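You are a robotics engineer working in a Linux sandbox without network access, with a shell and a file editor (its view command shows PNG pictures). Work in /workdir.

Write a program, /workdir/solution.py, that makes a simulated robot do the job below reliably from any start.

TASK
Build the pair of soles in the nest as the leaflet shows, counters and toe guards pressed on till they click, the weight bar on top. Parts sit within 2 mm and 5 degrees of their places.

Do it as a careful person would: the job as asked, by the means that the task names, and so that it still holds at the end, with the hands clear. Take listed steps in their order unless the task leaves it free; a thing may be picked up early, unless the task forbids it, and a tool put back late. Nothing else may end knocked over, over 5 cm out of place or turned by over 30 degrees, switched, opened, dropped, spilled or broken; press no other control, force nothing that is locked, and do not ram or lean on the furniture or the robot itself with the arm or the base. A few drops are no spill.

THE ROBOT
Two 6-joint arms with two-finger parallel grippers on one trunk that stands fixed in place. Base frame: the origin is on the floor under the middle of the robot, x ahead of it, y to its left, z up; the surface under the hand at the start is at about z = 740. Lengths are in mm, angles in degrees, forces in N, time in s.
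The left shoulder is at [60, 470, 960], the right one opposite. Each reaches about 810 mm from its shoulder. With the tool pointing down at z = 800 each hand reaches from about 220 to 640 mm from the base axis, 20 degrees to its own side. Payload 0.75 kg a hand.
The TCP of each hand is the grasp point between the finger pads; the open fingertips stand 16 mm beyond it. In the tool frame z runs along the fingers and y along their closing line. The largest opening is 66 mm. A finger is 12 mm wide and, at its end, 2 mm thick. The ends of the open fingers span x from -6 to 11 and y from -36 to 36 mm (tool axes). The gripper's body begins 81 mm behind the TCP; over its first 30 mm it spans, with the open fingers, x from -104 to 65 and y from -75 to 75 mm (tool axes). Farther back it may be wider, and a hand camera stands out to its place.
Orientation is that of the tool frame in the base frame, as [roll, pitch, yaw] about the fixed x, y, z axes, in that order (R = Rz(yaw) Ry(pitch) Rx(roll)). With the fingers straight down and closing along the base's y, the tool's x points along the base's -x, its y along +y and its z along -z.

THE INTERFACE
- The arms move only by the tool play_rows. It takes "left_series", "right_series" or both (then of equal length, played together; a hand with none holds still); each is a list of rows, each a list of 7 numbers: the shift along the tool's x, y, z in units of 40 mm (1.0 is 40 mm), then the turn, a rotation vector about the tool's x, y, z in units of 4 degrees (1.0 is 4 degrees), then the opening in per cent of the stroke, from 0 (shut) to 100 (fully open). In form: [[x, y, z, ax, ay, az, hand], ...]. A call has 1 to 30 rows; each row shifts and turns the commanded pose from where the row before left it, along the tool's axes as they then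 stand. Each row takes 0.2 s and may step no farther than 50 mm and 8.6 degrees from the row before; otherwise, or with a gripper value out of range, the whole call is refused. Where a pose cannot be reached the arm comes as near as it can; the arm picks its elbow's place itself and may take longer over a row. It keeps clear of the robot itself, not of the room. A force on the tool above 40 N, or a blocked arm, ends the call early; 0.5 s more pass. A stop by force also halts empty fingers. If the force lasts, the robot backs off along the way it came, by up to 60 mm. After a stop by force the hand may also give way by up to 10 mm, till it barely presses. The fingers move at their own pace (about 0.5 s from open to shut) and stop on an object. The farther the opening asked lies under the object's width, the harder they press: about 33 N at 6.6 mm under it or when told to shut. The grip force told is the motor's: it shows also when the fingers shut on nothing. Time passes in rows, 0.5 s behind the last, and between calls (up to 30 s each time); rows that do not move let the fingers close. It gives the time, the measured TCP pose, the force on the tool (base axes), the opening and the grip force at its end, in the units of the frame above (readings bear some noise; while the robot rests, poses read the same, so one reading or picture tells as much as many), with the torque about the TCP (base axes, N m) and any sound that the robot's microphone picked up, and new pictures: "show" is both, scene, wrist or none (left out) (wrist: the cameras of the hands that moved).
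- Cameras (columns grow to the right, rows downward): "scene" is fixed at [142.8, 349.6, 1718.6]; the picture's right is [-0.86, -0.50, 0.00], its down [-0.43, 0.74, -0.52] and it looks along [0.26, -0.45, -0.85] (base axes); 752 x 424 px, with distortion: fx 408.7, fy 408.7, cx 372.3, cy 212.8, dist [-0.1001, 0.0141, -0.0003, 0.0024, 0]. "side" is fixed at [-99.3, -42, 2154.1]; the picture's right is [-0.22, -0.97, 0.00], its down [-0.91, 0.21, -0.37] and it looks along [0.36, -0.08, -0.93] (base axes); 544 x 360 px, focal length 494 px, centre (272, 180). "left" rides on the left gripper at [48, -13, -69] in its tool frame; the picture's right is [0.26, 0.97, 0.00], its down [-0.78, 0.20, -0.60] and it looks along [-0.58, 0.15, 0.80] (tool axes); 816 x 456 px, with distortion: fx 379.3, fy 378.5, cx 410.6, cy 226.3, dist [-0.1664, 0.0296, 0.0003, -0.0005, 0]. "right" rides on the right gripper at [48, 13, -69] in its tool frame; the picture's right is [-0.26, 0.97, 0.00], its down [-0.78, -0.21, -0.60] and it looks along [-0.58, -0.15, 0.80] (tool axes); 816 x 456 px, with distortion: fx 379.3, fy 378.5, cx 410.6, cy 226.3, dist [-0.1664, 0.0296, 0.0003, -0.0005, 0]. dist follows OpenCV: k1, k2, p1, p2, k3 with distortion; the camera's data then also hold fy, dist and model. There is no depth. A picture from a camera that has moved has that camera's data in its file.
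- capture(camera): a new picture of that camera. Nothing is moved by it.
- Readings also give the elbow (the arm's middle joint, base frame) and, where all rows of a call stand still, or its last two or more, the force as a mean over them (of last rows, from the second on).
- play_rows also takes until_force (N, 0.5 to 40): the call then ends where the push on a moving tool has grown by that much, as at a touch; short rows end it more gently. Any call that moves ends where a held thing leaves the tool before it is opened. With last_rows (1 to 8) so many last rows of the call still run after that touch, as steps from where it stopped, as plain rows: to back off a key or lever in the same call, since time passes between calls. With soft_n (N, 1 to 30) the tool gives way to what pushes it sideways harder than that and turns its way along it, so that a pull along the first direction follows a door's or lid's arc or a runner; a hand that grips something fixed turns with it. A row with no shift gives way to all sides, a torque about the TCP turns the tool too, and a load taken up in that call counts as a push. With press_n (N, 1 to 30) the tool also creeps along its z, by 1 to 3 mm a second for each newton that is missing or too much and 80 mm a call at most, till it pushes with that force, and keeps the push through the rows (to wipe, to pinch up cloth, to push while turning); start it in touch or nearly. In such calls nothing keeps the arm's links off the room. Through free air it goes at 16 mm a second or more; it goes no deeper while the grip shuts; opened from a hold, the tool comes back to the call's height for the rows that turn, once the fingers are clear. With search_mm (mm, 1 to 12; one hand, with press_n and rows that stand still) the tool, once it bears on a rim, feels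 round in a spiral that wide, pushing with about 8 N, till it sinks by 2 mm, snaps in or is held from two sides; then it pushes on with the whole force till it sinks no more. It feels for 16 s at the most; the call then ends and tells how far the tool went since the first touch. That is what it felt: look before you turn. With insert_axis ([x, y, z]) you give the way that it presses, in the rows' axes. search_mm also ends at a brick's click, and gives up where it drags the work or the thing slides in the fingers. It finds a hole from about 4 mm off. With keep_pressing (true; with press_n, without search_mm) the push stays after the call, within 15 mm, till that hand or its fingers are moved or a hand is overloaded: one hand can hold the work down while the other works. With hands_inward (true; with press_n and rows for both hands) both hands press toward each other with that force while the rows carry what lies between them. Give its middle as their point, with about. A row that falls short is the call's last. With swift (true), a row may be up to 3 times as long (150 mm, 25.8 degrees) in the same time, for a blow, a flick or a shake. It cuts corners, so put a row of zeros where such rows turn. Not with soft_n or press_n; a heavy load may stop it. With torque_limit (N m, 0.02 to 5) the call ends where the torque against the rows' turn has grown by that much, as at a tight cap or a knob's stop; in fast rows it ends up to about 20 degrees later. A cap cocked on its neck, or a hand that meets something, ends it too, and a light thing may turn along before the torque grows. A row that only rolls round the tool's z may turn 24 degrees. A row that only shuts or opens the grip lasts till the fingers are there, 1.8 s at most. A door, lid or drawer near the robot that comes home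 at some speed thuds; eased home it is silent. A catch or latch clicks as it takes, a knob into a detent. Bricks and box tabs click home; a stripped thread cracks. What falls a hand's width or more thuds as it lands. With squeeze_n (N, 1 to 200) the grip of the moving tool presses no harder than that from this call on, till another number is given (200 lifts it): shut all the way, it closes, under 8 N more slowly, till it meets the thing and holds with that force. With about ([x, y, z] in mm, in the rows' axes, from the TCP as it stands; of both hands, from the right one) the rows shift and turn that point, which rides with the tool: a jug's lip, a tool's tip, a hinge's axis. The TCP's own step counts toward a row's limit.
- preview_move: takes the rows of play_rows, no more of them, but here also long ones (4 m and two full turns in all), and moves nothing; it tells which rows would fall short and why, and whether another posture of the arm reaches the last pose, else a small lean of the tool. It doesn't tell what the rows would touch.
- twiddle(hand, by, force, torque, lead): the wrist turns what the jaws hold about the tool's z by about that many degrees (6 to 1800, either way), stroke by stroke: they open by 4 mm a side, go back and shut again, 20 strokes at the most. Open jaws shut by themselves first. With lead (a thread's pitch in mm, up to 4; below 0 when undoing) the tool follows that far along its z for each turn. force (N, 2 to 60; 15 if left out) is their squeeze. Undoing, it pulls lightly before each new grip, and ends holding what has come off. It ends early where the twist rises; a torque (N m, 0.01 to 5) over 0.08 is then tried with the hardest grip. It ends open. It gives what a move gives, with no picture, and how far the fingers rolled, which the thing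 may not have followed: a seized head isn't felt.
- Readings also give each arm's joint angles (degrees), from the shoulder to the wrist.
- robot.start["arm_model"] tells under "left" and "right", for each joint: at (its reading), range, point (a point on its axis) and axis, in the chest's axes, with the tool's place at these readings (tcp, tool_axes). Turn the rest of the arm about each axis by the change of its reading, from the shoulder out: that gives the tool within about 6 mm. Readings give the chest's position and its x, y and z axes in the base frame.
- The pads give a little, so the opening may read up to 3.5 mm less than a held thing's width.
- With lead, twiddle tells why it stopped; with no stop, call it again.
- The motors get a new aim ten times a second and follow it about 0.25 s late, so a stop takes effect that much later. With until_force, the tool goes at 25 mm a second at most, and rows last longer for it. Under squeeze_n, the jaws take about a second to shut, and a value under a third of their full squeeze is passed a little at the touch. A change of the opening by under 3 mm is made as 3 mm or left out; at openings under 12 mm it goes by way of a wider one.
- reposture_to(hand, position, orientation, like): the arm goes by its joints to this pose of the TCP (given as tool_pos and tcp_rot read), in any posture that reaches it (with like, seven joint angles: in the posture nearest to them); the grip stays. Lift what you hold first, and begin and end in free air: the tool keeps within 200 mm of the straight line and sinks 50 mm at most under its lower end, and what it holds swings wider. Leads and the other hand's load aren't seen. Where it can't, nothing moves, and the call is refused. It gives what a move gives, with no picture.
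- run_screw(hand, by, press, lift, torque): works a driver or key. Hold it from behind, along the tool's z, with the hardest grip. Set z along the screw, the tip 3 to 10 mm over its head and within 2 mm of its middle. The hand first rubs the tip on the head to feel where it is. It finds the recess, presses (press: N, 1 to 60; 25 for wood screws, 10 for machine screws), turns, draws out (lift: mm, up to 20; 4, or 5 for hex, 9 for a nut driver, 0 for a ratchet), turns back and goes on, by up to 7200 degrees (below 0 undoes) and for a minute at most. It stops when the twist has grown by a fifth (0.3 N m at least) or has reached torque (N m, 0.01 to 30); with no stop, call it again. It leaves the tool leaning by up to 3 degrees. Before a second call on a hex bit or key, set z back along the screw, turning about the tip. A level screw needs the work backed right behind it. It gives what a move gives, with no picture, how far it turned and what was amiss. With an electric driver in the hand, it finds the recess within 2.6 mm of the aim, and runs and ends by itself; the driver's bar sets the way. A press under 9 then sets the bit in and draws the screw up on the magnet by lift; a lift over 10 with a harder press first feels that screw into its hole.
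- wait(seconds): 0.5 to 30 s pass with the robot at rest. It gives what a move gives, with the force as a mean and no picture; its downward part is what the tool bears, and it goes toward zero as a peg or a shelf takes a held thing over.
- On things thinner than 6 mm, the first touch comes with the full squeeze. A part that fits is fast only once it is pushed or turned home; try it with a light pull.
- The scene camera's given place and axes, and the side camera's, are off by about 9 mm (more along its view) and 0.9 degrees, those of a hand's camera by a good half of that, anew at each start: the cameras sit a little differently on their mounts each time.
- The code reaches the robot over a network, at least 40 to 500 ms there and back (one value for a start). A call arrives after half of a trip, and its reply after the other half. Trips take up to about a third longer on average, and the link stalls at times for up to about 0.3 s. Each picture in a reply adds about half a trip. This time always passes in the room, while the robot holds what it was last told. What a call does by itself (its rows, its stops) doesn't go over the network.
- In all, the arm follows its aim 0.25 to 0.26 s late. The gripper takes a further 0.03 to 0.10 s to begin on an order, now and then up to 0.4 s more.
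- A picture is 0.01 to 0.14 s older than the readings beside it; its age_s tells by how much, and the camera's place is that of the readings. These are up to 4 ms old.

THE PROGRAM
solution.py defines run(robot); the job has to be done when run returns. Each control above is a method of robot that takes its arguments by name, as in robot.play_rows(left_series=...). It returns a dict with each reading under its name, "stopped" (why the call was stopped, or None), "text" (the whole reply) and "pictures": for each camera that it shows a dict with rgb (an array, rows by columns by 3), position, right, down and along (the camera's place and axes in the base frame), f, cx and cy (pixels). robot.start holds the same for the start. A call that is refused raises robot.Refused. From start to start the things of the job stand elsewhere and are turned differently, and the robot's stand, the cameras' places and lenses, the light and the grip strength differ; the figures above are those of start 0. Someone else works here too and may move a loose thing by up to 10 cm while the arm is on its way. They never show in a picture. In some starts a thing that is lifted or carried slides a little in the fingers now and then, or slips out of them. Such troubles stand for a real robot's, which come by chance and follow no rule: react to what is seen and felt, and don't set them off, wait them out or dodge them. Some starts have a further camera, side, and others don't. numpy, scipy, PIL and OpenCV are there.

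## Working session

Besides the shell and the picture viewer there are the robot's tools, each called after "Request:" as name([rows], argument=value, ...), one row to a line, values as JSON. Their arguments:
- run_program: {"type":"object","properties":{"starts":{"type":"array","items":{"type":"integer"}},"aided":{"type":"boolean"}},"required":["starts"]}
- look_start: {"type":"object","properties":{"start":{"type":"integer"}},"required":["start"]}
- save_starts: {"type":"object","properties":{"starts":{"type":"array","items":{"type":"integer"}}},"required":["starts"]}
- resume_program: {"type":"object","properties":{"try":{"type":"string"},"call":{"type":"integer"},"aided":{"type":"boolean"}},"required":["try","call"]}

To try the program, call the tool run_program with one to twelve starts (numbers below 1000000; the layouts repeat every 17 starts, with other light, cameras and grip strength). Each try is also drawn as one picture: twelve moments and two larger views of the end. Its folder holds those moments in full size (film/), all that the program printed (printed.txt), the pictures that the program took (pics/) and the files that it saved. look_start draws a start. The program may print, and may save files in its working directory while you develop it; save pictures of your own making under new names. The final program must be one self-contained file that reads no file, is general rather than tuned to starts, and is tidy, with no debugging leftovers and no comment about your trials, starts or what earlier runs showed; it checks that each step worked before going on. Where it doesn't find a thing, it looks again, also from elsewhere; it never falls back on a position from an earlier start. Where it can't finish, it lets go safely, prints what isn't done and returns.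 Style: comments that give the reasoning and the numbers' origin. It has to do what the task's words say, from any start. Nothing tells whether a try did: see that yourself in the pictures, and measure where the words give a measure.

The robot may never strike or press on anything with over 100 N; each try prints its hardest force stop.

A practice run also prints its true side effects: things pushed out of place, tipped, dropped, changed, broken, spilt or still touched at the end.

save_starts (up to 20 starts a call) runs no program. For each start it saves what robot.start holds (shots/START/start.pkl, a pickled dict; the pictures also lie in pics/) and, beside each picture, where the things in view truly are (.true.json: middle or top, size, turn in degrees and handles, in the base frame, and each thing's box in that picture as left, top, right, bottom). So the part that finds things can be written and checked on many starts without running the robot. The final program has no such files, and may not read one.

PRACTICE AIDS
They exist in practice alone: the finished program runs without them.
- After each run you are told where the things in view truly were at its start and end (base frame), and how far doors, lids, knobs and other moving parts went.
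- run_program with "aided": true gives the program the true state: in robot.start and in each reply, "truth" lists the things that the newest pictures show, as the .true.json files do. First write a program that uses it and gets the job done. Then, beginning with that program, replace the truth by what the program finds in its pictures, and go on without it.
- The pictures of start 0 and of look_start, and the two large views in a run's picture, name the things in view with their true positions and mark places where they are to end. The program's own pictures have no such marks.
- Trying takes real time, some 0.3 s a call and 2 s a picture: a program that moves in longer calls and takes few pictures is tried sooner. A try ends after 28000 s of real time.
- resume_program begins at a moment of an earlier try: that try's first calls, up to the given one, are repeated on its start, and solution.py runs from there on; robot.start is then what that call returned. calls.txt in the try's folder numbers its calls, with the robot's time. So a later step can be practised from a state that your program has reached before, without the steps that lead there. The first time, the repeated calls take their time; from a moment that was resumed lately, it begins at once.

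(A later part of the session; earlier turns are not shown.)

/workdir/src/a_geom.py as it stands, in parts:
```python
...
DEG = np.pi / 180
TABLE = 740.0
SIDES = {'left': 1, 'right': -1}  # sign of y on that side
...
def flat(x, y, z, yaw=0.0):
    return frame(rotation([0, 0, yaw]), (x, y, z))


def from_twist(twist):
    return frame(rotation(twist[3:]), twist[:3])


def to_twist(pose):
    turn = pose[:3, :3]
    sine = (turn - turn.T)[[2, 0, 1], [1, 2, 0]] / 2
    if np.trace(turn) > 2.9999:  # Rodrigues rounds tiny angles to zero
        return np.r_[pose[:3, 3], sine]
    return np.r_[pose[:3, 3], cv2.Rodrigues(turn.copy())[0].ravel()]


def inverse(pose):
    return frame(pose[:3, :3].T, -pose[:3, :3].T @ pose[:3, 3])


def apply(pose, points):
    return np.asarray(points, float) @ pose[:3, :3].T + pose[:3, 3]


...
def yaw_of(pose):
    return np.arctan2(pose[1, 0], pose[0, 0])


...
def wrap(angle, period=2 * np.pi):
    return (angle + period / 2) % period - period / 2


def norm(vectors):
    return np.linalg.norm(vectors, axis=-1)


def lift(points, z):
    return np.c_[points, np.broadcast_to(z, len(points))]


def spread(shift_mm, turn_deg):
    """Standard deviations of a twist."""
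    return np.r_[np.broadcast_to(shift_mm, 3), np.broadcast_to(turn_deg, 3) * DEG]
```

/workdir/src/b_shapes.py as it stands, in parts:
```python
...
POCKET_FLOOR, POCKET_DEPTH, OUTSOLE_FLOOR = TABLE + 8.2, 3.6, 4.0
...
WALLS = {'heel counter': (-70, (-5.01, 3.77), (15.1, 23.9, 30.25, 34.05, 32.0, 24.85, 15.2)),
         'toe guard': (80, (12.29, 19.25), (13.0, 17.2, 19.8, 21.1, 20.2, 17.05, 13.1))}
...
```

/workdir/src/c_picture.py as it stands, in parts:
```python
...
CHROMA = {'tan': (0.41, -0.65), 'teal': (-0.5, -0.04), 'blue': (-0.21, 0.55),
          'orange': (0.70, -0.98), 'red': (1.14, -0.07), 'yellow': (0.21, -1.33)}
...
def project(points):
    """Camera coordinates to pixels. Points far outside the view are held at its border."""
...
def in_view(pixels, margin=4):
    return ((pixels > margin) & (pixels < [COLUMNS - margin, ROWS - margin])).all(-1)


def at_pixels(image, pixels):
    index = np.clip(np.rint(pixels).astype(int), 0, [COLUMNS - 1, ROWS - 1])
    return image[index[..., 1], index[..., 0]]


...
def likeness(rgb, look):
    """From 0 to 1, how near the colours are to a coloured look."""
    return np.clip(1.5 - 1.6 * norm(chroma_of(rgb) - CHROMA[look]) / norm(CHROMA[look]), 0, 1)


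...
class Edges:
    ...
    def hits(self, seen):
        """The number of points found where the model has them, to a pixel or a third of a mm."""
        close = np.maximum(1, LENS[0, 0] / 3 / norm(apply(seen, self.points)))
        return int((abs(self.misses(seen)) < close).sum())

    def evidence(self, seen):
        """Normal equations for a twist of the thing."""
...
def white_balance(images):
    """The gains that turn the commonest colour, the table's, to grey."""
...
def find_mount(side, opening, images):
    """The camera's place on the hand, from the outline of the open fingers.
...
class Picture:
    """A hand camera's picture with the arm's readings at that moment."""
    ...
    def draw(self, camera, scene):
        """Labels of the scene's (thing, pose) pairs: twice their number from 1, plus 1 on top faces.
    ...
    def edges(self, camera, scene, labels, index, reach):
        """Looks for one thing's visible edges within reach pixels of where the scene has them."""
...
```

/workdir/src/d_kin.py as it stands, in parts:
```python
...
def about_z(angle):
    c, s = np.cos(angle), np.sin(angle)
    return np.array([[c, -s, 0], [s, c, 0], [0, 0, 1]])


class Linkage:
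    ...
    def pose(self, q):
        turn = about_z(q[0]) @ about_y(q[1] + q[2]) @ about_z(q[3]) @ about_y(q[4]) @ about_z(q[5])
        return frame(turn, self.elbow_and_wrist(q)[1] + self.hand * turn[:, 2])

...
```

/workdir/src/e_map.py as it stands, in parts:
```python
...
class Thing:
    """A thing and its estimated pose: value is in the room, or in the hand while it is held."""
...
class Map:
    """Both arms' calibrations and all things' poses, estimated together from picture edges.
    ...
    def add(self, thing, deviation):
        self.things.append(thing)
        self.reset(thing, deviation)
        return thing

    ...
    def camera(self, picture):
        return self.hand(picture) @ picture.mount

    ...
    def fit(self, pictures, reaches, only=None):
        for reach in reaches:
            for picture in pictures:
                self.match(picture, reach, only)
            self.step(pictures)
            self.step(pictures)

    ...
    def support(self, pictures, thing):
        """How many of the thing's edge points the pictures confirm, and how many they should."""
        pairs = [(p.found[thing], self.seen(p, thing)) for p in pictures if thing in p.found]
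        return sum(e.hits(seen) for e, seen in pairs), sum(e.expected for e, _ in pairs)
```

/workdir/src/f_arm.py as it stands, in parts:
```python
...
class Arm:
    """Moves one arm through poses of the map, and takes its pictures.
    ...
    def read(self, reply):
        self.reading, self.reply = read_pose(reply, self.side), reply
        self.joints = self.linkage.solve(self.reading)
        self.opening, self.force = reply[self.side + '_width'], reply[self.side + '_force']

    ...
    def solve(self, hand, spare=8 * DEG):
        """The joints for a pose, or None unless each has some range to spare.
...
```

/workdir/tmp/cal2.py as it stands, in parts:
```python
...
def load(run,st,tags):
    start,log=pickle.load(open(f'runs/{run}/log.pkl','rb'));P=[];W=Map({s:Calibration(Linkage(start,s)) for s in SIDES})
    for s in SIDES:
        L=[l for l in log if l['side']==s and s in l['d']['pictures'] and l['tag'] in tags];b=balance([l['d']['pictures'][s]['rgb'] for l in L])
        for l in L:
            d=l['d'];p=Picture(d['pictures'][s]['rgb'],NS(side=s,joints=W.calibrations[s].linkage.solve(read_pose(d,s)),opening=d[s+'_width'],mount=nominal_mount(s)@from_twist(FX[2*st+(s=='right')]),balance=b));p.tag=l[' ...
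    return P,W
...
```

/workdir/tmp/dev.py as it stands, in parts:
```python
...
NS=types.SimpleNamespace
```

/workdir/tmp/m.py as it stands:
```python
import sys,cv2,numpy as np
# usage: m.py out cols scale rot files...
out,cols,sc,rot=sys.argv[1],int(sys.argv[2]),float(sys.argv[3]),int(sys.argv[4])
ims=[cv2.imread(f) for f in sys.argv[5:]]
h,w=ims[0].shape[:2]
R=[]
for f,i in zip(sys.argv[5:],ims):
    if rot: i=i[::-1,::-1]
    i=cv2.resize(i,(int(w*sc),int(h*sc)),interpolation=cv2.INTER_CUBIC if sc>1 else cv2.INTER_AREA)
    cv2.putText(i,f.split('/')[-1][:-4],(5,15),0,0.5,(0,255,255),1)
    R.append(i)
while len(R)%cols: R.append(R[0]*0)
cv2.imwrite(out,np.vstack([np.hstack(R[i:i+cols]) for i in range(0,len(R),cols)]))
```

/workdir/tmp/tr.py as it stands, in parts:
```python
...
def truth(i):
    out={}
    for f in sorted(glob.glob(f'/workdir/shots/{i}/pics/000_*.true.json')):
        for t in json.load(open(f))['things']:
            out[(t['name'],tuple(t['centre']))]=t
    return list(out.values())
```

Request:
run_program(starts=[0,1,2,3,4,5,6,7,8])

```text
start 0: the program ran to its end; ended at 73 s after 22 calls; force stops 0; side effects: none; picture: runs/009_start0/film.png
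truly, at the start (base frame, mm): left outsole middle [332.0, 20.0, 745.0], turned -86.0 degrees; left midsole middle [360.0, 123.0, 747.0], turned -88.0 degrees; heel cushion middle [560.0, 45.0, 744.0], turned -98.0 degrees; ball pad middle [313.0, 287.0, 744.0], turned -50.0 degrees; side pad middle [523.0, 235.0, 744.0], turned -115.0 degrees; shank middle [449.0, -81.0, 754.0], turned -1.0 degrees; left insole middle [343.0, 213.0, 752.0], turned -90.0 degrees; right outsole middle [354.0, -416.0, 745.0], turned -93.0 degrees; right midsole middle [322.0, -526.0, 747.0], turned -87.0 degrees; heel cushion middle [527.0, -377.0, 744.0], turned -45.0 degrees; ball pad middle [467.0, -517.0, 744.0], turned -107.0 degrees; side pad middle [568.0, -501.0, 744.0], turned -72.0 degrees; shank middle [465.0, -517.0, 750.0], turned 91.0 degrees; right insole middle [343.0, -623.0, 752.0], turned -90.0 degrees; weight bar middle [520.0, -205.0, 746.0], turned -90.0 degrees; left heel counter middle [639.0, 33.0, 757.0], turned 40.0 degrees
truly, at the end (base frame, mm): left outsole middle [332.0, 20.0, 745.0], turned -86.0 degrees; left midsole middle [360.0, 123.0, 747.0], turned -88.0 degrees; heel cushion middle [560.0, 45.0, 744.0], turned -98.0 degrees; ball pad middle [313.0, 287.0, 744.0], turned -50.0 degrees; side pad middle [523.0, 235.0, 744.0], turned -115.0 degrees; shank middle [449.0, -81.0, 754.0], turned -1.0 degrees; left insole middle [343.0, 213.0, 752.0], turned -90.0 degrees; right outsole middle [354.0, -416.0, 745.0], turned -93.0 degrees; right midsole middle [322.0, -526.0, 747.0], turned -87.0 degrees; heel cushion middle [527.0, -377.0, 744.0], turned -45.0 degrees; ball pad middle [467.0, -517.0, 744.0], turned -107.0 degrees; side pad middle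 [568.0, -501.0, 744.0], turned -72.0 degrees; shank middle [465.0, -517.0, 750.0], turned 91.0 degrees; right insole middle [343.0, -623.0, 752.0], turned -90.0 degrees; weight bar middle [520.0, -205.0, 746.0], turned -90.0 degrees; left heel counter middle [639.0, 33.0, 757.0], turned 40.0 degrees

start 1: the program ran to its end; ended at 77 s after 22 calls; force stops 0; side effects: none; picture: runs/009_start1/film.png
truly, at the start (base frame, mm): left outsole middle [294.0, 102.0, 745.0], turned -85.0 degrees; left midsole middle [289.0, 202.0, 747.0], turned -89.0 degrees; heel cushion middle [285.0, 405.0, 744.0], turned 44.0 degrees; ball pad middle [405.0, 412.0, 744.0], turned 168.0 degrees; side pad middle [564.0, 299.0, 744.0], turned 109.0 degrees; shank middle [680.0, 178.0, 742.0], turned 97.0 degrees; left insole middle [308.0, 301.0, 752.0], turned -92.0 degrees; right outsole middle [340.0, -307.0, 745.0], turned -96.0 degrees; right midsole middle [282.0, -419.0, 747.0], turned -92.0 degrees; heel cushion middle [524.0, -215.0, 744.0], turned 38.0 degrees; ball pad middle [614.0, -384.0, 744.0], turned 32.0 degrees; side pad middle [438.0, -426.0, 744.0], turned -95.0 degrees; shank middle [503.0, -482.0, 744.0], turned -14.0 degrees; right insole middle [280.0, -525.0, 752.0], turned -89.0 degrees; weight bar middle [467.0, -86.0, 746.0], turned -90.0 degrees; left heel counter middle [499.0, 370.0, 757.0], turned 121.0 degrees
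truly, at the end (base frame, mm): left outsole middle [294.0, 102.0, 745.0], turned -85.0 degrees; left midsole middle [289.0, 202.0, 747.0], turned -89.0 degrees; heel cushion middle [285.0, 405.0, 744.0], turned 44.0 degrees; ball pad middle [405.0, 412.0, 744.0], turned 168.0 degrees; side pad middle [564.0, 299.0, 744.0], turned 109.0 degrees; shank middle [680.0, 178.0, 742.0], turned 97.0 degrees; left insole middle [308.0, 301.0, 752.0], turned -92.0 degrees; right outsole middle [340.0, -307.0, 745.0], turned -96.0 degrees; right midsole middle [282.0, -419.0, 747.0], turned -92.0 degrees; heel cushion middle [524.0, -215.0, 744.0], turned 38.0 degrees; ball pad middle [614.0, -384.0, 744.0], turned 32.0 degrees; side pad middle [438.0, -426.0, 744.0], turned -95.0 degrees; shank middle [503.0, -482.0, 744.0], turned -14.0 degrees; right insole middle [280.0, -525.0, 752.0], turned -89.0 degrees; weight bar middle [467.0, -86.0, 746.0], turned -90.0 degrees; left heel counter middle [499.0, 370.0, 757.0], turned 121.0 degrees

start 2: the program ran to its end; ended at 85 s after 22 calls; force stops 0; side effects: none; picture: runs/009_start2/film.png
truly, at the start (base frame, mm): left outsole middle [368.0, 104.0, 745.0], turned -78.0 degrees; left midsole middle [359.0, 221.0, 747.0], turned -95.0 degrees; heel cushion middle [621.0, 342.0, 744.0], turned 2.0 degrees; ball pad middle [577.0, 89.0, 744.0], turned 71.0 degrees; side pad middle [662.0, 150.0, 744.0], turned 7.0 degrees; shank middle [317.0, 369.0, 742.0], turned 77.0 degrees; left insole middle [343.0, 313.0, 752.0], turned -90.0 degrees; right outsole middle [332.0, -317.0, 745.0], turned -99.0 degrees; right midsole middle [327.0, -429.0, 747.0], turned -91.0 degrees; heel cushion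 middle [609.0, -442.0, 744.0], turned -138.0 degrees; ball pad middle [475.0, -418.0, 744.0], turned -166.0 degrees; side pad middle [518.0, -414.0, 744.0], turned 105.0 degrees; shank middle [591.0, -236.0, 742.0], turned 99.0 degrees; right insole middle [338.0, -524.0, 752.0], turned -94.0 degrees; weight bar middle [515.0, -159.0, 746.0], turned -92.0 degrees; left heel counter middle [732.0, 164.0, 757.0], turned -174.0 degrees
truly, at the end (base frame, mm): left outsole middle [368.0, 104.0, 745.0], turned -78.0 degrees; left midsole middle [359.0, 221.0, 747.0], turned -95.0 degrees; heel cushion middle [621.0, 342.0, 744.0], turned 2.0 degrees; ball pad middle [577.0, 89.0, 744.0], turned 71.0 degrees; side pad middle [662.0, 150.0, 744.0], turned 7.0 degrees; shank middle [317.0, 369.0, 742.0], turned 77.0 degrees; left insole middle [343.0, 313.0, 752.0], turned -90.0 degrees; right outsole middle [332.0, -317.0, 745.0], turned -99.0 degrees; right midsole middle [327.0, -429.0, 747.0], turned -91.0 degrees; heel cushion middle [609.0, -442.0, 744.0], turned -138.0 degrees; ball pad middle [475.0, -418.0, 744.0], turned -166.0 degrees; side pad middle [518.0, -414.0, 744.0], turned 105.0 degrees; shank middle [591.0, -236.0, 742.0], turned 99.0 degrees; right insole middle [338.0, -524.0, 752.0], turned -94.0 degrees; weight bar middle [515.0, -159.0, 746.0], turned -92.0 degrees; left heel counter middle [732.0, 164.0, 757.0], turned -174.0 degrees

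start 3: the program ran to its end; ended at 74 s after 22 calls; force stops 0; side effects: none; picture: runs/009_start3/film.png
truly, at the start (base frame, mm): left outsole middle [285.0, 105.0, 745.0], turned -79.0 degrees; left midsole middle [265.0, 224.0, 747.0], turned -87.0 degrees; heel cushion middle [587.0, 152.0, 744.0], turned 161.0 degrees; ball pad middle [446.0, 226.0, 744.0], turned 48.0 degrees; side pad middle [485.0, 173.0, 744.0], turned 102.0 degrees; shank middle [435.0, 157.0, 742.0], turned 13.0 degrees; left insole middle [262.0, 339.0, 752.0], turned -90.0 degrees; right outsole middle [305.0, -317.0, 745.0], turned -85.0 degrees; right midsole middle [289.0, -436.0, 747.0], turned -88.0 degrees; heel cushion middle [460.0, -540.0, 744.0], turned 160.0 degrees; ball pad middle [616.0, -368.0, 744.0], turned 119.0 degrees; side pad middle [576.0, -426.0, 744.0], turned 14.0 degrees; shank middle [341.0, -262.0, 751.0], turned -131.0 degrees; right insole middle [293.0, -523.0, 752.0], turned -90.0 degrees; weight bar middle [470.0, -105.0, 746.0], turned -90.0 degrees; left heel counter middle [654.0, 245.0, 757.0], turned -55.0 degrees
truly, at the end (base frame, mm): left outsole middle [285.0, 105.0, 745.0], turned -79.0 degrees; left midsole middle [265.0, 224.0, 747.0], turned -87.0 degrees; heel cushion middle [587.0, 152.0, 744.0], turned 161.0 degrees; ball pad middle [446.0, 226.0, 744.0], turned 48.0 degrees; side pad middle [485.0, 173.0, 744.0], turned 102.0 degrees; shank middle [435.0, 157.0, 742.0], turned 13.0 degrees; left insole middle [262.0, 339.0, 752.0], turned -90.0 degrees; right outsole middle [305.0, -317.0, 745.0], turned -85.0 degrees; right midsole middle [289.0, -436.0, 747.0], turned -88.0 degrees; heel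 cushion middle [460.0, -540.0, 744.0], turned 160.0 degrees; ball pad middle [616.0, -368.0, 744.0], turned 119.0 degrees; side pad middle [576.0, -426.0, 744.0], turned 14.0 degrees; shank middle [341.0, -262.0, 751.0], turned -131.0 degrees; right insole middle [293.0, -523.0, 752.0], turned -90.0 degrees; weight bar middle [470.0, -105.0, 746.0], turned -90.0 degrees; left heel counter middle [654.0, 245.0, 757.0], turned -55.0 degrees

start 4: the program ran to its end; ended at 77 s after 22 calls; force stops 0; side effects: none; picture: runs/009_start4/film.png
truly, at the start (base frame, mm): left outsole middle [313.0, 212.0, 745.0], turned -87.0 degrees; left midsole middle [262.0, 309.0, 747.0], turned -93.0 degrees; heel cushion middle [523.0, 161.0, 744.0], turned -32.0 degrees; ball pad middle [390.0, 470.0, 744.0], turned -174.0 degrees; side pad middle [449.0, 483.0, 744.0], turned -106.0 degrees; shank middle [558.0, 457.0, 742.0], turned 179.0 degrees; left insole middle [268.0, 410.0, 752.0], turned -88.0 degrees; right outsole middle [308.0, -232.0, 745.0], turned -88.0 degrees; right midsole middle [293.0, -325.0, 747.0], turned -90.0 degrees; heel cushion middle [547.0, -144.0, 744.0], turned 165.0 degrees; ball pad middle [572.0, -330.0, 744.0], turned 64.0 degrees; side pad middle [561.0, -257.0, 744.0], turned -76.0 degrees; shank middle [305.0, -204.0, 750.0], turned -124.0 degrees; right insole middle [290.0, -426.0, 752.0], turned -92.0 degrees; weight bar middle [470.0, -5.0, 746.0], turned -90.0 degrees; left heel counter middle [486.0, 275.0, 757.0], turned 146.0 degrees
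truly, at the end (base frame, mm): left outsole middle [313.0, 212.0, 745.0], turned -87.0 degrees; left midsole middle [262.0, 309.0, 747.0], turned -93.0 degrees; heel cushion middle [523.0, 161.0, 744.0], turned -32.0 degrees; ball pad middle [390.0, 470.0, 744.0], turned -174.0 degrees; side pad middle [449.0, 483.0, 744.0], turned -106.0 degrees; shank middle [558.0, 457.0, 742.0], turned 179.0 degrees; left insole middle [268.0, 410.0, 752.0], turned -88.0 degrees; right outsole middle [308.0, -232.0, 745.0], turned -88.0 degrees; right midsole middle [293.0, -325.0, 747.0], turned -90.0 degrees; heel cushion middle [547.0, -144.0, 744.0], turned 165.0 degrees; ball pad middle [572.0, -330.0, 744.0], turned 64.0 degrees; side pad middle [561.0, -257.0, 744.0], turned -76.0 degrees; shank middle [305.0, -204.0, 750.0], turned -124.0 degrees; right insole middle [290.0, -426.0, 752.0], turned -92.0 degrees; weight bar middle [470.0, -5.0, 746.0], turned -90.0 degrees; left heel counter middle [486.0, 275.0, 757.0], turned 146.0 degrees

start 5: the program ran to its end; ended at 88 s after 22 calls; force stops 0; side effects: none; picture: runs/009_start5/film.png
truly, at the start (base frame, mm): left outsole middle [326.0, 109.0, 745.0], turned -94.0 degrees; left midsole middle [308.0, 215.0, 747.0], turned -89.0 degrees; heel cushion middle [504.0, 153.0, 744.0], turned -175.0 degrees; ball pad middle [652.0, 151.0, 744.0], turned 55.0 degrees; side pad middle [554.0, 177.0, 744.0], turned -125.0 degrees; shank middle [559.0, 405.0, 742.0], turned 171.0 degrees; left insole middle [368.0, 345.0, 752.0], turned -76.0 degrees; right outsole middle [299.0, -326.0, 745.0], turned -85.0 degrees; right midsole middle [291.0, -436.0, 747.0], turned -92.0 degrees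; heel cushion middle [490.0, -399.0, 744.0], turned 14.0 degrees; ball pad middle [622.0, -486.0, 744.0], turned 57.0 degrees; side pad middle [441.0, -490.0, 744.0], turned 168.0 degrees; shank middle [545.0, -498.0, 742.0], turned 178.0 degrees; right insole middle [293.0, -523.0, 752.0], turned -90.0 degrees; weight bar middle [470.0, -105.0, 746.0], turned -90.0 degrees; left heel counter middle [530.0, 81.0, 757.0], turned 1.0 degrees
truly, at the end (base frame, mm): left outsole middle [326.0, 109.0, 745.0], turned -94.0 degrees; left midsole middle [308.0, 215.0, 747.0], turned -89.0 degrees; heel cushion middle [504.0, 153.0, 744.0], turned -175.0 degrees; ball pad middle [652.0, 151.0, 744.0], turned 55.0 degrees; side pad middle [554.0, 177.0, 744.0], turned -125.0 degrees; shank middle [559.0, 405.0, 742.0], turned 171.0 degrees; left insole middle [368.0, 345.0, 752.0], turned -76.0 degrees; right outsole middle [299.0, -326.0, 745.0], turned -85.0 degrees; right midsole middle [291.0, -436.0, 747.0], turned -92.0 degrees; heel cushion middle [490.0, -399.0, 744.0], turned 14.0 degrees; ball pad middle [622.0, -486.0, 744.0], turned 57.0 degrees; side pad middle [441.0, -490.0, 744.0], turned 168.0 degrees; shank middle [545.0, -498.0, 742.0], turned 178.0 degrees; right insole middle [293.0, -523.0, 752.0], turned -90.0 degrees; weight bar middle [470.0, -105.0, 746.0], turned -90.0 degrees; left heel counter middle [530.0, 81.0, 757.0], turned 1.0 degrees

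start 6: the program ran to its end; ended at 82 s after 22 calls; force stops 0; side effects: none; picture: runs/009_start6/film.png
truly, at the start (base frame, mm): left outsole middle [287.0, 205.0, 745.0], turned -85.0 degrees; left midsole middle [272.0, 322.0, 747.0], turned -91.0 degrees; heel cushion middle [609.0, 251.0, 744.0], turned -177.0 degrees; ball pad middle [457.0, 335.0, 744.0], turned 133.0 degrees; side pad middle [676.0, 324.0, 744.0], turned -150.0 degrees; shank middle [512.0, 523.0, 742.0], turned 149.0 degrees; left insole middle [308.0, 442.0, 752.0], turned -101.0 degrees; right outsole middle [313.0, -217.0, 745.0], turned -91.0 degrees; right midsole middle [288.0, -313.0, 747.0], turned -87.0 degrees; heel cushion middle [498.0, -185.0, 744.0], turned 151.0 degrees; ball pad middle [426.0, -336.0, 744.0], turned -119.0 degrees; side pad middle [494.0, -438.0, 744.0], turned 113.0 degrees; shank middle [411.0, -46.0, 753.0], turned 126.0 degrees; right insole middle [328.0, -417.0, 752.0], turned -96.0 degrees; weight bar middle [470.0, -5.0, 746.0], turned -90.0 degrees; left heel counter middle [507.0, 203.0, 757.0], turned 140.0 degrees
truly, at the end (base frame, mm): left outsole middle [287.0, 205.0, 745.0], turned -85.0 degrees; left midsole middle [272.0, 322.0, 747.0], turned -91.0 degrees; heel cushion middle [609.0, 251.0, 744.0], turned -177.0 degrees; ball pad middle [457.0, 335.0, 744.0], turned 133.0 degrees; side pad middle [676.0, 324.0, 744.0], turned -150.0 degrees; shank middle [512.0, 523.0, 742.0], turned 149.0 degrees; left insole middle [308.0, 442.0, 752.0], turned -101.0 degrees; right outsole middle [313.0, -217.0, 745.0], turned -91.0 degrees; right midsole middle [288.0, -313.0, 747.0], turned -87.0 degrees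; heel cushion middle [498.0, -185.0, 744.0], turned 151.0 degrees; ball pad middle [426.0, -336.0, 744.0], turned -119.0 degrees; side pad middle [494.0, -438.0, 744.0], turned 113.0 degrees; shank middle [411.0, -46.0, 753.0], turned 126.0 degrees; right insole middle [328.0, -417.0, 752.0], turned -96.0 degrees; weight bar middle [470.0, -5.0, 746.0], turned -90.0 degrees; left heel counter middle [507.0, 203.0, 757.0], turned 140.0 degrees

start 7: the program ran to its end; ended at 79 s after 22 calls; force stops 0; side effects: none; picture: runs/009_start7/film.png
truly, at the start (base frame, mm): left outsole middle [370.0, 170.0, 745.0], turned -92.0 degrees; left midsole middle [343.0, 265.0, 747.0], turned -90.0 degrees; heel cushion middle [526.0, 444.0, 744.0], turned -168.0 degrees; ball pad middle [582.0, 76.0, 744.0], turned 92.0 degrees; side pad middle [244.0, 459.0, 744.0], turned -6.0 degrees; shank middle [488.0, 337.0, 742.0], turned -51.0 degrees; left insole middle [333.0, 352.0, 752.0], turned -88.0 degrees; right outsole middle [322.0, -267.0, 745.0], turned -88.0 degrees; right midsole middle [416.0, -385.0, 747.0], turned -91.0 degrees; heel cushion middle [606.0, -473.0, 744.0], turned 21.0 degrees; ball pad middle [542.0, -499.0, 744.0], turned 108.0 degrees; side pad middle [576.0, -326.0, 744.0], turned -128.0 degrees; shank middle [291.0, -276.0, 746.0], turned -111.0 degrees; right insole middle [343.0, -473.0, 752.0], turned -90.0 degrees; weight bar middle [520.0, -55.0, 746.0], turned -90.0 degrees; left heel counter middle [562.0, 203.0, 757.0], turned 168.0 degrees
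truly, at the end (base frame, mm): left outsole middle [370.0, 170.0, 745.0], turned -92.0 degrees; left midsole middle [343.0, 265.0, 747.0], turned -90.0 degrees; heel cushion middle [526.0, 444.0, 744.0], turned -168.0 degrees; ball pad middle [582.0, 76.0, 744.0], turned 92.0 degrees; side pad middle [244.0, 459.0, 744.0], turned -6.0 degrees; shank middle [488.0, 337.0, 742.0], turned -51.0 degrees; left insole middle [333.0, 352.0, 752.0], turned -88.0 degrees; right outsole middle [322.0, -267.0, 745.0], turned -88.0 degrees; right midsole middle [416.0, -385.0, 747.0], turned -91.0 degrees; heel cushion middle [606.0, -473.0, 744.0], turned 21.0 degrees; ball pad middle [542.0, -499.0, 744.0], turned 108.0 degrees; side pad middle [576.0, -326.0, 744.0], turned -128.0 degrees; shank middle [291.0, -276.0, 746.0], turned -111.0 degrees; right insole middle [343.0, -473.0, 752.0], turned -90.0 degrees; weight bar middle [520.0, -55.0, 746.0], turned -90.0 degrees; left heel counter middle [562.0, 203.0, 757.0], turned 168.0 degrees

start 8: the program ran to its end; ended at 74 s after 22 calls; force stops 0; side effects: none; picture: runs/009_start8/film.png
truly, at the start (base frame, mm): left outsole middle [322.0, 162.0, 745.0], turned -85.0 degrees; left midsole middle [273.0, 275.0, 747.0], turned -88.0 degrees; heel cushion middle [539.0, 152.0, 744.0], turned -48.0 degrees; ball pad middle [426.0, 456.0, 744.0], turned 22.0 degrees; side pad middle [665.0, 281.0, 744.0], turned -5.0 degrees; shank middle [358.0, 63.0, 754.0], turned -173.0 degrees; left insole middle [293.0, 363.0, 752.0], turned -90.0 degrees; right outsole middle [307.0, -285.0, 745.0], turned -89.0 degrees; right midsole middle [277.0, -384.0, 747.0], turned -88.0 degrees;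 heel cushion middle [670.0, -319.0, 744.0], turned -7.0 degrees; ball pad middle [564.0, -306.0, 744.0], turned 62.0 degrees; side pad middle [517.0, -255.0, 744.0], turned -101.0 degrees; shank middle [434.0, -483.0, 742.0], turned 159.0 degrees; right insole middle [293.0, -473.0, 752.0], turned -89.0 degrees; weight bar middle [476.0, -37.0, 746.0], turned -83.0 degrees; left heel counter middle [580.0, 247.0, 757.0], turned 140.0 degrees
truly, at the end (base frame, mm): left outsole middle [322.0, 162.0, 745.0], turned -85.0 degrees; left midsole middle [273.0, 275.0, 747.0], turned -88.0 degrees; heel cushion middle [539.0, 152.0, 744.0], turned -48.0 degrees; ball pad middle [426.0, 456.0, 744.0], turned 22.0 degrees; side pad middle [665.0, 281.0, 744.0], turned -5.0 degrees; shank middle [358.0, 63.0, 754.0], turned -173.0 degrees; left insole middle [293.0, 363.0, 752.0], turned -90.0 degrees; right outsole middle [307.0, -285.0, 745.0], turned -89.0 degrees; right midsole middle [277.0, -384.0, 747.0], turned -88.0 degrees; heel cushion middle [670.0, -319.0, 744.0], turned -7.0 degrees; ball pad middle [564.0, -306.0, 744.0], turned 62.0 degrees; side pad middle [517.0, -255.0, 744.0], turned -101.0 degrees; shank middle [434.0, -483.0, 742.0], turned 159.0 degrees; right insole middle [293.0, -473.0, 752.0], turned -89.0 degrees; weight bar middle [476.0, -37.0, 746.0], turned -83.0 degrees; left heel counter middle [580.0, 247.0, 757.0], turned 140.0 degrees
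```

```bash
cd /workdir; cat runs/009_start0/out.txt; python tmp/m.py tmp/a.png 4 0.47 1 runs/009_start0/pics/0[012][0-9]_left.png runs/009_start0/pics/0[012][0-9]_right.png
```

```text
left [1.9 0.2 9.6] 11.4
left [-1.5 -1.4 -4.5] 15.0
left [-0.3 -0.5  4.3] 18.1
left [ 1.6 -1.3 -0.1] 21.1
left [ 0.4  0.7 -0.5] 24.2
left [-0.6  1.5 -0.6] 27.3
left [-0.4 -0.3 -1.2] 30.1
left [ 0.9 -0.6 -1.3] 33.0
left [-0.6  0.8  0.1] 35.6
right [ 2.2 -1.2  1.8] 45.0
right [-1.1  1.5 -3.9] 48.7
right [0.  0.3 4.1] 51.8
right [-0.2  0.4  1.1] 54.8
right [ 1.5  0.7 -0.8] 57.9
right [-1.5 -1.2 -1.2] 60.9
right [1.2 0.  0.1] 63.7
right [ 0.1  0.  -2. ] 66.6
right [ 0.3  0.2 -1.5] 69.2
```

View /workdir/tmp/a.png

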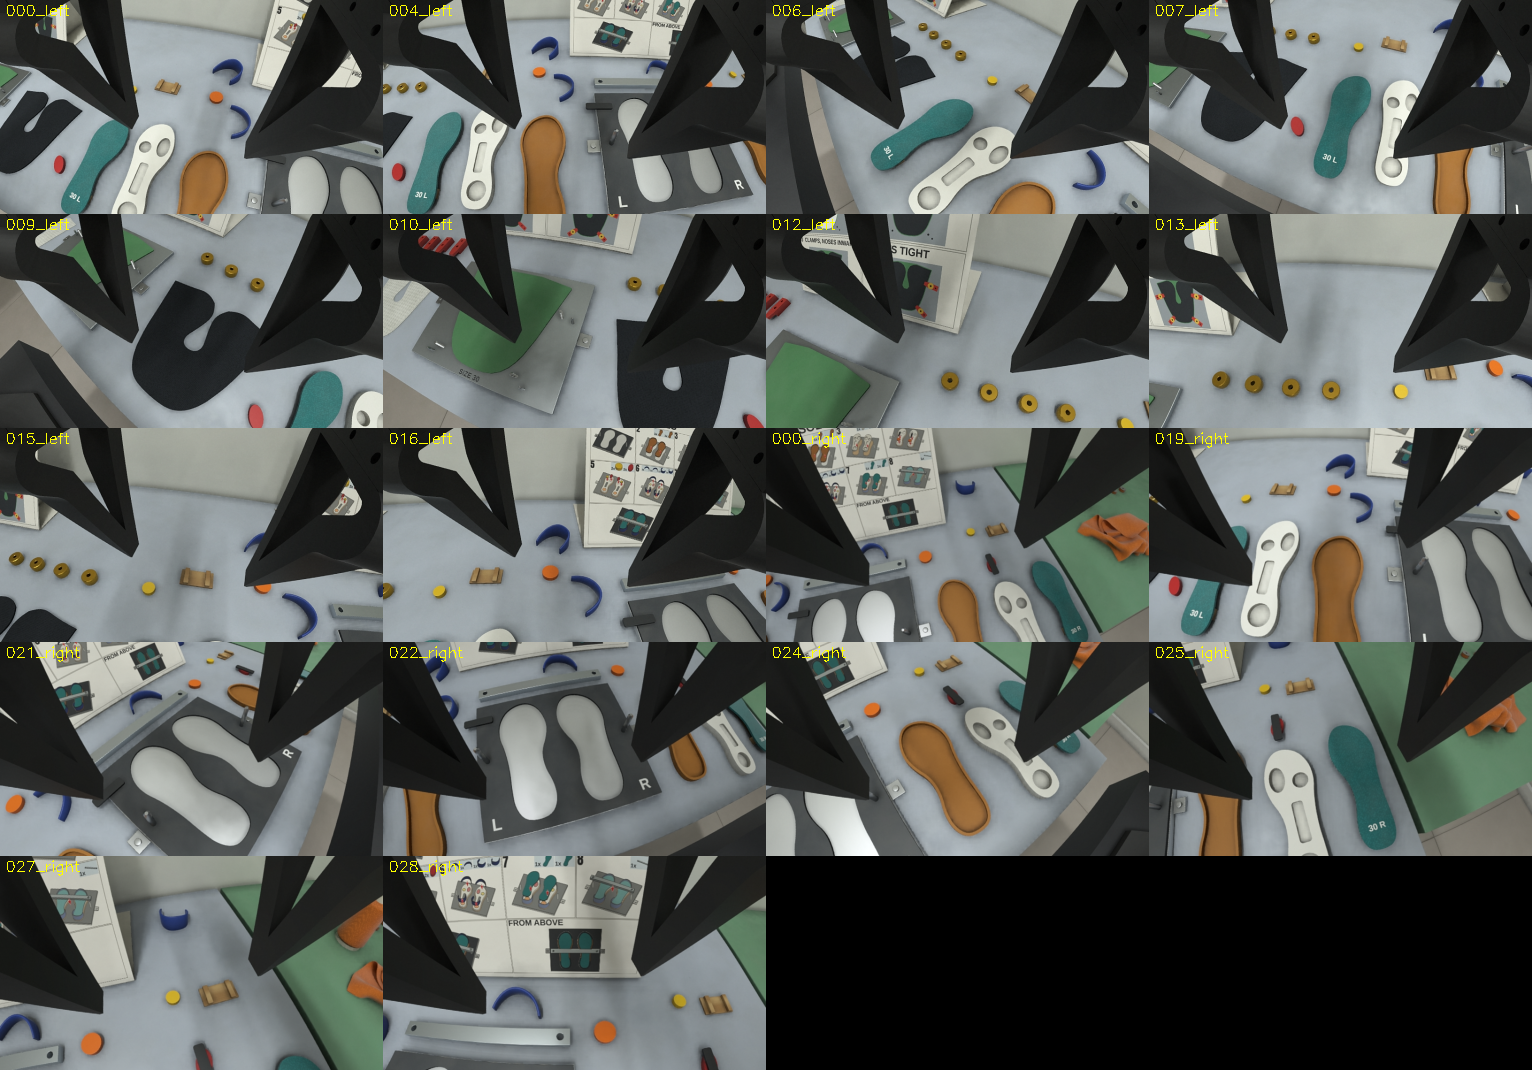

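```bash
cd /workdir; cat > src/g_find.py <<'E'

# ---------------------------------------------------------------- finding things

def period_of(kind):
    """The turn after which a thing looks the same; next to none for a round one."""
    return {'heel cushion': 1e-9, 'side pad': 1e-9, 'ball pad': np.pi, 'shank': np.pi,
            'weight bar': np.pi}.get(kind, 2 * np.pi)


def relief(cue, valid, soft):
    """From -1 to 1, how the cue stands out from its near surroundings."""
    around = cv2.GaussianBlur(cue * valid, (0, 0), 2.5) / (cv2.GaussianBlur(valid, (0, 0), 2.5) + 1e-6)
    return np.tanh((cue - around) / soft) * valid


def candidates(picture, camera, thing, level):
    """Poses on a level at which the thing's outline correlates with the picture seen from above."""
    shape, look = thing.shape, thing.shape.look
    step = np.clip(shape.radius / 20, 1.2, 3)
    z, contours, _ = shape.slices[len(shape.slices) // 3 if look == 'blue' else -1]
    corner = camera[:2, 3] + 200 * camera[:2, 2] - 360
    cells = np.mgrid[:720:step, :720:step].transpose(2, 1, 0) + corner
    points = apply(inverse(camera), lift(cells.reshape(-1, 2), level + z)).reshape(len(cells), -1, 3)
    pixels = project(points).astype('f4')
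    valid = (in_view(pixels) & (at_pixels(picture.fingers, pixels) == 0)
             & (norm(points) < 2.1 * (camera[2, 3] - level))).astype('f4')
    rgb = cv2.remap(picture.image, pixels[..., 0], pixels[..., 1], cv2.INTER_LINEAR)
    grey = np.log(rgb.mean(2) + 10)
    if look in CHROMA:
        cue = relief(likeness(rgb, look).astype('f4'), valid, 0.15)
    elif look == 'steel':  # it mirrors the light or the dark, so only its edges are sure
        slope = np.hypot(*np.gradient(grey))
        cue = relief(np.minimum(slope, 0.06), cv2.erode(valid, None), 0.02)
    else:
        cue = relief(grey if look == 'white' else -grey, valid, 0.05)
    half = int(shape.radius / step) + 7
    best, best_yaw = np.zeros_like(cue), np.zeros_like(cue)
    for yaw in np.arange(0, period_of(thing.kind), 2 * step / shape.radius):
        mask = np.zeros((8 * half + 4,) * 2, 'u1')
        polygons = [np.rint((c @ about_z(-yaw)[:2, :2] / step + half) * 4 + 1.5).astype('i4')
                    for c in contours]
        if look == 'steel':
            cv2.polylines(mask, polygons, True, 255, 7)
        else:
            cv2.fillPoly(mask, polygons, 255)
        mask = cv2.resize(mask, None, fx=0.25, fy=0.25, interpolation=cv2.INTER_AREA).astype('f4')
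        template = mask - cv2.GaussianBlur(mask, (0, 0), 2.5)
        score = cv2.filter2D(cue, -1, template / abs(template).sum(), borderType=cv2.BORDER_CONSTANT)
        best_yaw[score > best] = yaw
        best = np.maximum(best, score)
    peaks = np.argwhere((best == cv2.dilate(best, np.ones((5, 5)))) & (best > 0.2))
    peaks = sorted(map(tuple, peaks), key=lambda peak: -best[peak])[:6]
    return [flat(*cells[peak], level, best_yaw[peak]) for peak in peaks]


class Sighting:
    """A thing fitted to one picture alone, from a first guess, among the things already known."""

    def __init__(self, picture, camera, thing, guess, deviation, known):
        self.picture, self.pose = picture, guess
        near = [(other, other.pose) for other in known if other is not thing and norm(
            other.pose[:2, 3] - guess[:2, 3]) < other.shape.radius + thing.shape.radius + 20]
        prior, first = np.diag(deviation ** -2), min(16, thing.shape.radius * 160 / norm(
            camera[:3, 3] - guess[:3, 3]))
        for reach in (first, 0.8 * first, 0.6 * first, 0.4 * first, 3, 3):
            scene = [(thing, self.pose)] + near
            labels = picture.draw(camera, scene)
            self.edges = picture.edges(camera, scene, labels, 0, max(3, round(reach)))
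            if len(self.edges.points) < 8:
                break
            for _ in range(2):
                weight, pull = self.edges.evidence(inverse(camera) @ self.pose)
                pull = pull + prior @ to_twist(inverse(guess) @ self.pose)
                self.pose = self.pose @ from_twist(-np.linalg.solve(weight + prior, pull))
        self.hits = self.edges.hits(inverse(camera) @ self.pose)
        self.share = self.hits / max(self.edges.expected, 0.6 * len(thing.shape.edge))
        face = picture.image[cv2.erode((labels == 3).astype('u1'), None) > 0]
        self.colour = np.median(face, 0) if len(face) else np.zeros(3)
        self.even = np.log(np.percentile(face.max(1) + 10, [10, 90])) @ [-1, 1] if len(face) else 0
E
cat > tmp/find1.py <<'E'
UPTO='g';exec(open('/workdir/tmp/dev.py').read())
def survey(st,run='009'):
    S=pickle.load(open(f'shots/{st}/start.pkl','rb'));A={s:Arm(NS(start=S),s) for s in SIDES};D=pickle.load(open(f'runs/{run}_start{st}/survey.pkl','rb'));P=[]
    for s,a in A.items():
        ims=[d[0] for d in D[s]];a.balance=white_balance(ims);a.mount=find_mount(s,D[s][0][2],ims);P+=[Picture(a,*d) for d in D[s]]
    return A,P,Map({s:a.calibration for s,a in A.items()})
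if __name__=='__main__':
  for st in range(9):
    A,P,W=survey(st);t0=time.time();n=Thing('nest',np.eye(4));out=[]
    for p in P:
        cam=W.camera(p);S=[Sighting(p,cam,n,g,spread((6,6,10),(4,4,4)),[]) for g in candidates(p,cam,n,POCKET_FLOOR)[:3]]
        if S: s=max(S,key=lambda s:s.share);out.append('%.2f/%d'%(s.share,s.hits)+(str(s.pose[:3,3].round())+'%.0f'%(yaw_of(s.pose)/DEG) if s.share>.25 else ''))
        else: out.append('-')
    print(st,'%.1fs'%(time.time()-t0),' '.join(out))
E
python tmp/find1.py
```

```text
0 9.7s 0.89/209[ 363. -206.  745.]-2 - - - - - - - 0.28/67[ 356. -186.  755.]178 0.99/263[ 374. -207.  750.]1 0.99/333[ 372. -206.  749.]1 0.98/369[ 371. -205.  749.]1 0.50/118[ 367. -205.  747.]1 - - - - -
1 9.8s 0.94/221[ 317. -120.  753.]-5 - - - - - - - - 0.99/261[ 324. -122.  753.]0 0.99/252[ 319. -119.  748.]1 0.98/251[ 315. -118.  745.]1 - - - - - -
2 10.5s 1.00/303[ 372. -101.  752.]7 - - - - - - - - 0.99/286[ 361. -101.  744.]-4 1.00/268[372. -99. 749.]-4 1.00/284[ 378. -106.  750.]-4 - - - - - 0.39/91[366. -91. 747.]-4
3 10.7s 0.99/236[ 320. -101.  745.]-1 - - - - - - - - 1.00/251[ 316. -103.  745.]0 0.97/228[ 315. -101.  748.]-0 0.99/236[ 315. -101.  749.]-0 - - - - - -
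4 10.9s 0.96/251[314. -13. 748.]-1 0.34/79[315. -13. 755.]-0 0.66/155[316. -15. 755.]-0 - - - - - - 0.99/274[328.  -6. 748.]-1 0.46/108[328.  -7. 745.]-0 0.77/182[328. -11. 742.]0 - - - - - -
5 10.3s 0.99/244[329. -97. 744.]-1 - - - - - - - - 0.98/254[ 328. -108.  748.]2 0.99/239[ 322. -109.  748.]2 0.99/241[ 318. -106.  747.]2 - - - - - -
6 10.7s 0.97/252[313.  -2. 749.]3 0.38/89[321.  -6. 752.]3 0.69/162[324.  -4. 749.]3 - - - - - - 0.95/224[322. -24. 751.]4 0.37/87[309. -23. 748.]4 0.53/124[300. -16. 744.]5 - - - - - -
7 10.2s 0.99/339[377. -57. 751.]-5 - - - - - - - 0.54/128[372. -42. 742.]-5 0.99/297[376. -73. 754.]-6 0.97/229[386. -71. 745.]-5 0.94/220[390. -82. 739.]-4 - - - - 0.43/100[387. -58. 739.]-5 0.49/115[377. -56. 746.]-5
8 9.8s 0.98/243[323. -60. 749.]1 - - - - - - - - 0.98/257[315. -43. 746.]2 0.63/148[313. -44. 751.]2 0.82/194[312. -41. 755.]1 - - - - - -
```

```bash
cd /workdir; cat > tmp/find2.py <<'E'
exec(open('/workdir/tmp/find1.py').read().split('if __name__')[0])
cv2.setNumThreads(1)
ORDER=[f'{f} {k}' for k in ('outsole','midsole','insole') for f in SIDES]+['weight bar','shank']+[f'{f} {k}' for k in WALLS for f in SIDES]+['heel cushion','ball pad','side pad']
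for st in map(int,sys.argv[1:]):
    A,P,W=survey(st);t0=time.time();n=Thing('nest',np.eye(4));S=[]
    for p in P:
        cam=W.camera(p);S+=[s for s in [Sighting(p,cam,n,g,spread((6,6,10),(4,4,4)),[]) for g in candidates(p,cam,n,POCKET_FLOOR)[:2]] if s.share>.45]
    b=max(S,key=lambda s:s.hits);n=W.add(Thing('nest',flat(*b.pose[:2,3],POCKET_FLOOR,yaw_of(b.pose))),spread((50,50,.3),(.02,.02,20)))
    for s in S: s.picture.found[n]=s.edges
    for _ in range(6): W.step(P)
    W.fit(P,(6,3));TR=truth(st);print('START',st,n.pose[:3,3],yaw_of(n.pose)/DEG)
    for name in ORDER:
        t=Thing(name,np.eye(4));S=[];t1=time.time();lev=TABLE+{'insole':10,'shank':4}.get(t.kind,0)
        for p in P:
            cam=W.camera(p);S+=[s for s in [Sighting(p,cam,t,g,spread((5,5,8),(10,10,10)) if name=='shank' else spread((5,5,3),(1.5,1.5,10)),W.things) for g in candidates(p,cam,t,lev)] if s.share>.4]
        S.sort(key=lambda s:-s.share);G=[]
        for s in S:
            for g in G:
                if norm(g[0].pose[:2,3]-s.pose[:2,3])<18:
                    if all(s.picture is not o.picture for o in g): g.append(s)
                    break
            else: G.append([s])
        G.sort(key=lambda g:-sum(s.share**3 for s in g));txt=''
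        for k,g in enumerate(G[:4]):
            ok=any(x['name']==name and norm(g[0].pose[:2,3]-x['centre'][:2])<15 for x in TR)
            txt+=' %s[%.0f %.0f %.0f] %d:%.2f/%.1f L%.0f e%.2f'%('T' if ok else '?',*g[0].pose[:3,3],len(g),g[0].share,sum(s.share**3 for s in g),np.median([s.colour.max() for s in g]),np.median([s.even for s in g]))
        print('%-18s %.0fs'%(name,time.time()-t1),txt)
        for g in G[:1 if t.foot or name=='weight bar' else 2]:
            s=g[0];free=t.kind in('shank','insole');th=W.add(Thing(name,s.pose if free else flat(*s.pose[:2,3],TABLE,yaw_of(s.pose))),spread((20,20,8),(10,10,20)) if free else spread((20,20,.2),(.05,.05,20)))
            for s in g:
                if abs(wrap(yaw_of(s.pose)-yaw_of(g[0].pose)))<.3: s.picture.found[th]=s.edges
        W.step(P);W.step(P)
    W.fit(P,(5,3));print('%.0fs'%(time.time()-t0),' '.join('%d/%d'%W.support(P,t) for t in W.things))
E
(python tmp/find2.py 0 > tmp/o0.txt 2>&1 &  python tmp/find2.py 6 > tmp/o1.txt 2>&1; wait); cat tmp/o0.txt tmp/o1.txt
```

```text
START 0 [ 371.15 -205.09  748.19] -0.04207022524346929
left outsole       4s  T[334 21 742] 2:1.00/2.0 L152 e0.15
right outsole      5s  T[354 -417 742] 1:0.95/0.8 L161 e0.15 ?[334 24 742] 2:0.42/0.1 L144 e0.33
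left midsole       6s  T[361 123 740] 4:1.00/4.0 L244 e0.07 ?[323 -535 740] 2:0.65/0.4 L190 e0.28
right midsole      6s  T[323 -526 740] 3:1.00/2.9 L198 e0.05
left insole        5s  T[343 213 753] 5:1.00/3.7 L119 e0.10 ?[344 -619 754] 1:0.64/0.3 L109 e0.15 ?[439 213 750] 2:0.47/0.2 L123 e0.37
right insole       4s  T[343 -623 752] 2:0.98/1.5 L98 e0.13 ?[345 210 754] 1:0.48/0.1 L121 e0.10
weight bar         4s  T[521 -205 738] 6:0.97/4.4 L139 e0.12 ?[495 -203 747] 4:0.82/1.6 L106 e0.28 ?[494 -168 743] 4:0.64/0.8 L108 e0.43 ?[497 -234 741] 3:0.64/0.6 L102 e0.39
shank              10s  ?[408 330 736] 2:1.00/1.7 L0 e0.00 ?[692 -106 751] 2:0.91/1.1 L52 e0.22 T[467 -518 747] 2:0.77/0.7 L49 e0.09 ?[671 -119 746] 2:0.71/0.6 L58 e0.23
left heel counter  10s  T[640 33 743] 7:0.99/5.3 L0 e0.00 ?[559 -254 734] 6:0.76/1.1 L0 e0.00 ?[494 -7 739] 6:0.75/0.8 L0 e0.00 ?[738 -544 744] 2:0.66/0.5 L0 e0.00
right heel counter 9s  ?[744 -545 741] 2:0.94/1.1 L0 e0.00 ?[637 32 745] 5:0.68/1.0 L0 e0.00 ?[558 -254 734] 5:0.59/0.6 L0 e0.00 ?[503 5 738] 1:0.47/0.1 L0 e0.00
left toe guard     9s  ?[513 -14 739] 9:1.00/8.1 L0 e0.00 ?[582 -256 734] 7:0.85/1.8 L0 e0.00 ?[568 -267 736] 5:0.67/0.9 L0 e0.00 ?[730 -550 742] 1:0.79/0.5 L0 e0.00
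right toe guard    9s  ?[573 -256 740] 7:1.00/6.1 L0 e0.00 ?[511 -13 741] 7:0.77/1.4 L0 e0.00 ?[649 20 745] 3:0.76/0.6 L0 e0.00 ?[733 -539 742] 1:0.69/0.3 L0 e0.00
heel cushion       4s  T[563 43 741] 8:0.96/5.4 L224 e0.05 T[529 -379 740] 6:0.95/4.2 L211 e0.06 ?[526 401 740] 5:0.97/3.1 L136 e0.32 ?[525 339 742] 4:1.00/1.8 L137 e0.30
ball pad           9s  T[316 285 740] 4:0.95/2.6 L187 e0.08 T[470 -519 741] 2:0.62/0.4 L56 e0.65 ?[567 46 742] 2:0.44/0.2 L233 e0.18
side pad           5s  T[526 233 740] 6:1.00/4.8 L221 e0.05 T[570 -503 740] 5:1.00/4.2 L203 e0.06 ?[530 341 742] 1:0.42/0.1 L142 e0.53
115s 1686/1724 341/356 296/310 1176/1176 658/658 463/547 238/242 1031/1109 146/285 175/342 399/420 100/106 680/687 446/477 138/273 156/240 124/163 64/137 244/260 189/200
START 6 [328.11  -3.48 748.2 ] 0.472573370342734
left outsole       5s  T[293 206 741] 3:1.00/2.0 L151 e0.21 ?[322 -220 742] 3:0.71/0.6 L134 e0.28 ?[622 -742 740] 1:0.47/0.1 L109 e0.69
right outsole      5s  T[322 -216 741] 4:0.97/3.0 L140 e0.14
left midsole       6s  T[276 323 739] 4:1.00/3.2 L223 e0.30 ?[297 -322 739] 2:0.55/0.2 L199 e0.26
right midsole      6s  T[297 -311 739] 3:1.00/2.0 L199 e0.24 ?[271 -321 739] 1:0.48/0.1 L197 e0.13 ?[276 322 743] 1:0.44/0.1 L217 e0.72
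left insole        5s  T[311 443 752] 4:1.00/2.4 L104 e0.12 ?[335 -428 750] 2:0.48/0.2 L104 e0.17 ?[320 -411 751] 1:0.43/0.1 L107 e0.38
right insole       4s  T[338 -415 751] 3:1.00/1.3 L106 e0.14 ?[312 449 754] 2:0.56/0.3 L104 e0.16
weight bar         4s  T[477 -2 738] 5:0.97/3.4 L143 e0.24 ?[453 1 741] 3:0.81/1.2 L108 e0.37 ?[481 23 732] 2:0.62/0.4 L150 e0.24 ?[452 38 741] 2:0.61/0.4 L112 e0.52
shank              11s  T[510 523 745] 5:1.00/5.0 L51 e0.12 ?[634 -82 747] 5:0.87/2.5 L47 e0.09 ?[603 -481 741] 2:0.86/1.1 L50 e0.72 ?[361 527 741] 2:0.98/1.1 L16 e0.07
left heel counter  9s  T[516 206 738] 8:1.00/6.8 L0 e0.00 ?[578 -285 736] 7:0.81/1.9 L0 e0.00 ?[536 -36 739] 5:0.69/0.8 L0 e0.00 ?[508 93 742] 6:0.60/0.8 L0 e0.00
right heel counter 9s  ?[572 -279 743] 7:1.00/5.9 L0 e0.00 ?[508 94 735] 7:0.57/0.8 L0 e0.00 ?[542 -31 743] 2:0.50/0.2 L0 e0.00 ?[510 205 738] 2:0.50/0.2 L0 e0.00
left toe guard     10s  ?[529 103 738] 8:0.99/7.2 L0 e0.00 ?[539 -42 743] 9:0.94/3.1 L0 e0.00 ?[585 -284 745] 2:0.56/0.2 L0 e0.00 ?[519 85 741] 2:0.47/0.2 L0 e0.00
right toe guard    9s  ?[543 -39 740] 9:1.00/8.8 L0 e0.00 ?[524 96 744] 5:0.67/0.8 L0 e0.00 ?[521 214 740] 1:0.60/0.2 L0 e0.00 ?[581 -287 744] 2:0.50/0.2 L0 e0.00
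heel cushion       4s  T[615 252 740] 7:0.96/4.2 L222 e0.08 T[506 -182 741] 7:0.88/3.8 L218 e0.07 ?[473 724 740] 2:0.92/1.5 L101 e0.34 ?[476 541 740] 3:0.97/1.4 L129 e0.36
ball pad           8s  T[435 -331 742] 5:0.97/2.8 L163 e0.08 T[460 333 742] 5:1.00/2.5 L175 e0.08 ?[609 253 743] 5:0.55/0.5 L222 e0.11 ?[322 -788 742] 1:0.47/0.1 L106 e0.12
side pad           5s  T[504 -436 740] 4:1.00/3.2 L201 e0.06 T[681 326 740] 2:0.90/1.2 L189 e0.07 ?[476 664 741] 1:0.52/0.1 L117 e0.42 ?[476 544 742] 1:0.46/0.1 L98 e0.50
115s 981/1011 306/361 424/452 864/865 658/659 310/318 215/236 909/1056 337/337 175/488 528/551 419/442 552/580 658/669 83/267 193/260 178/210 151/197 167/179 71/80
```

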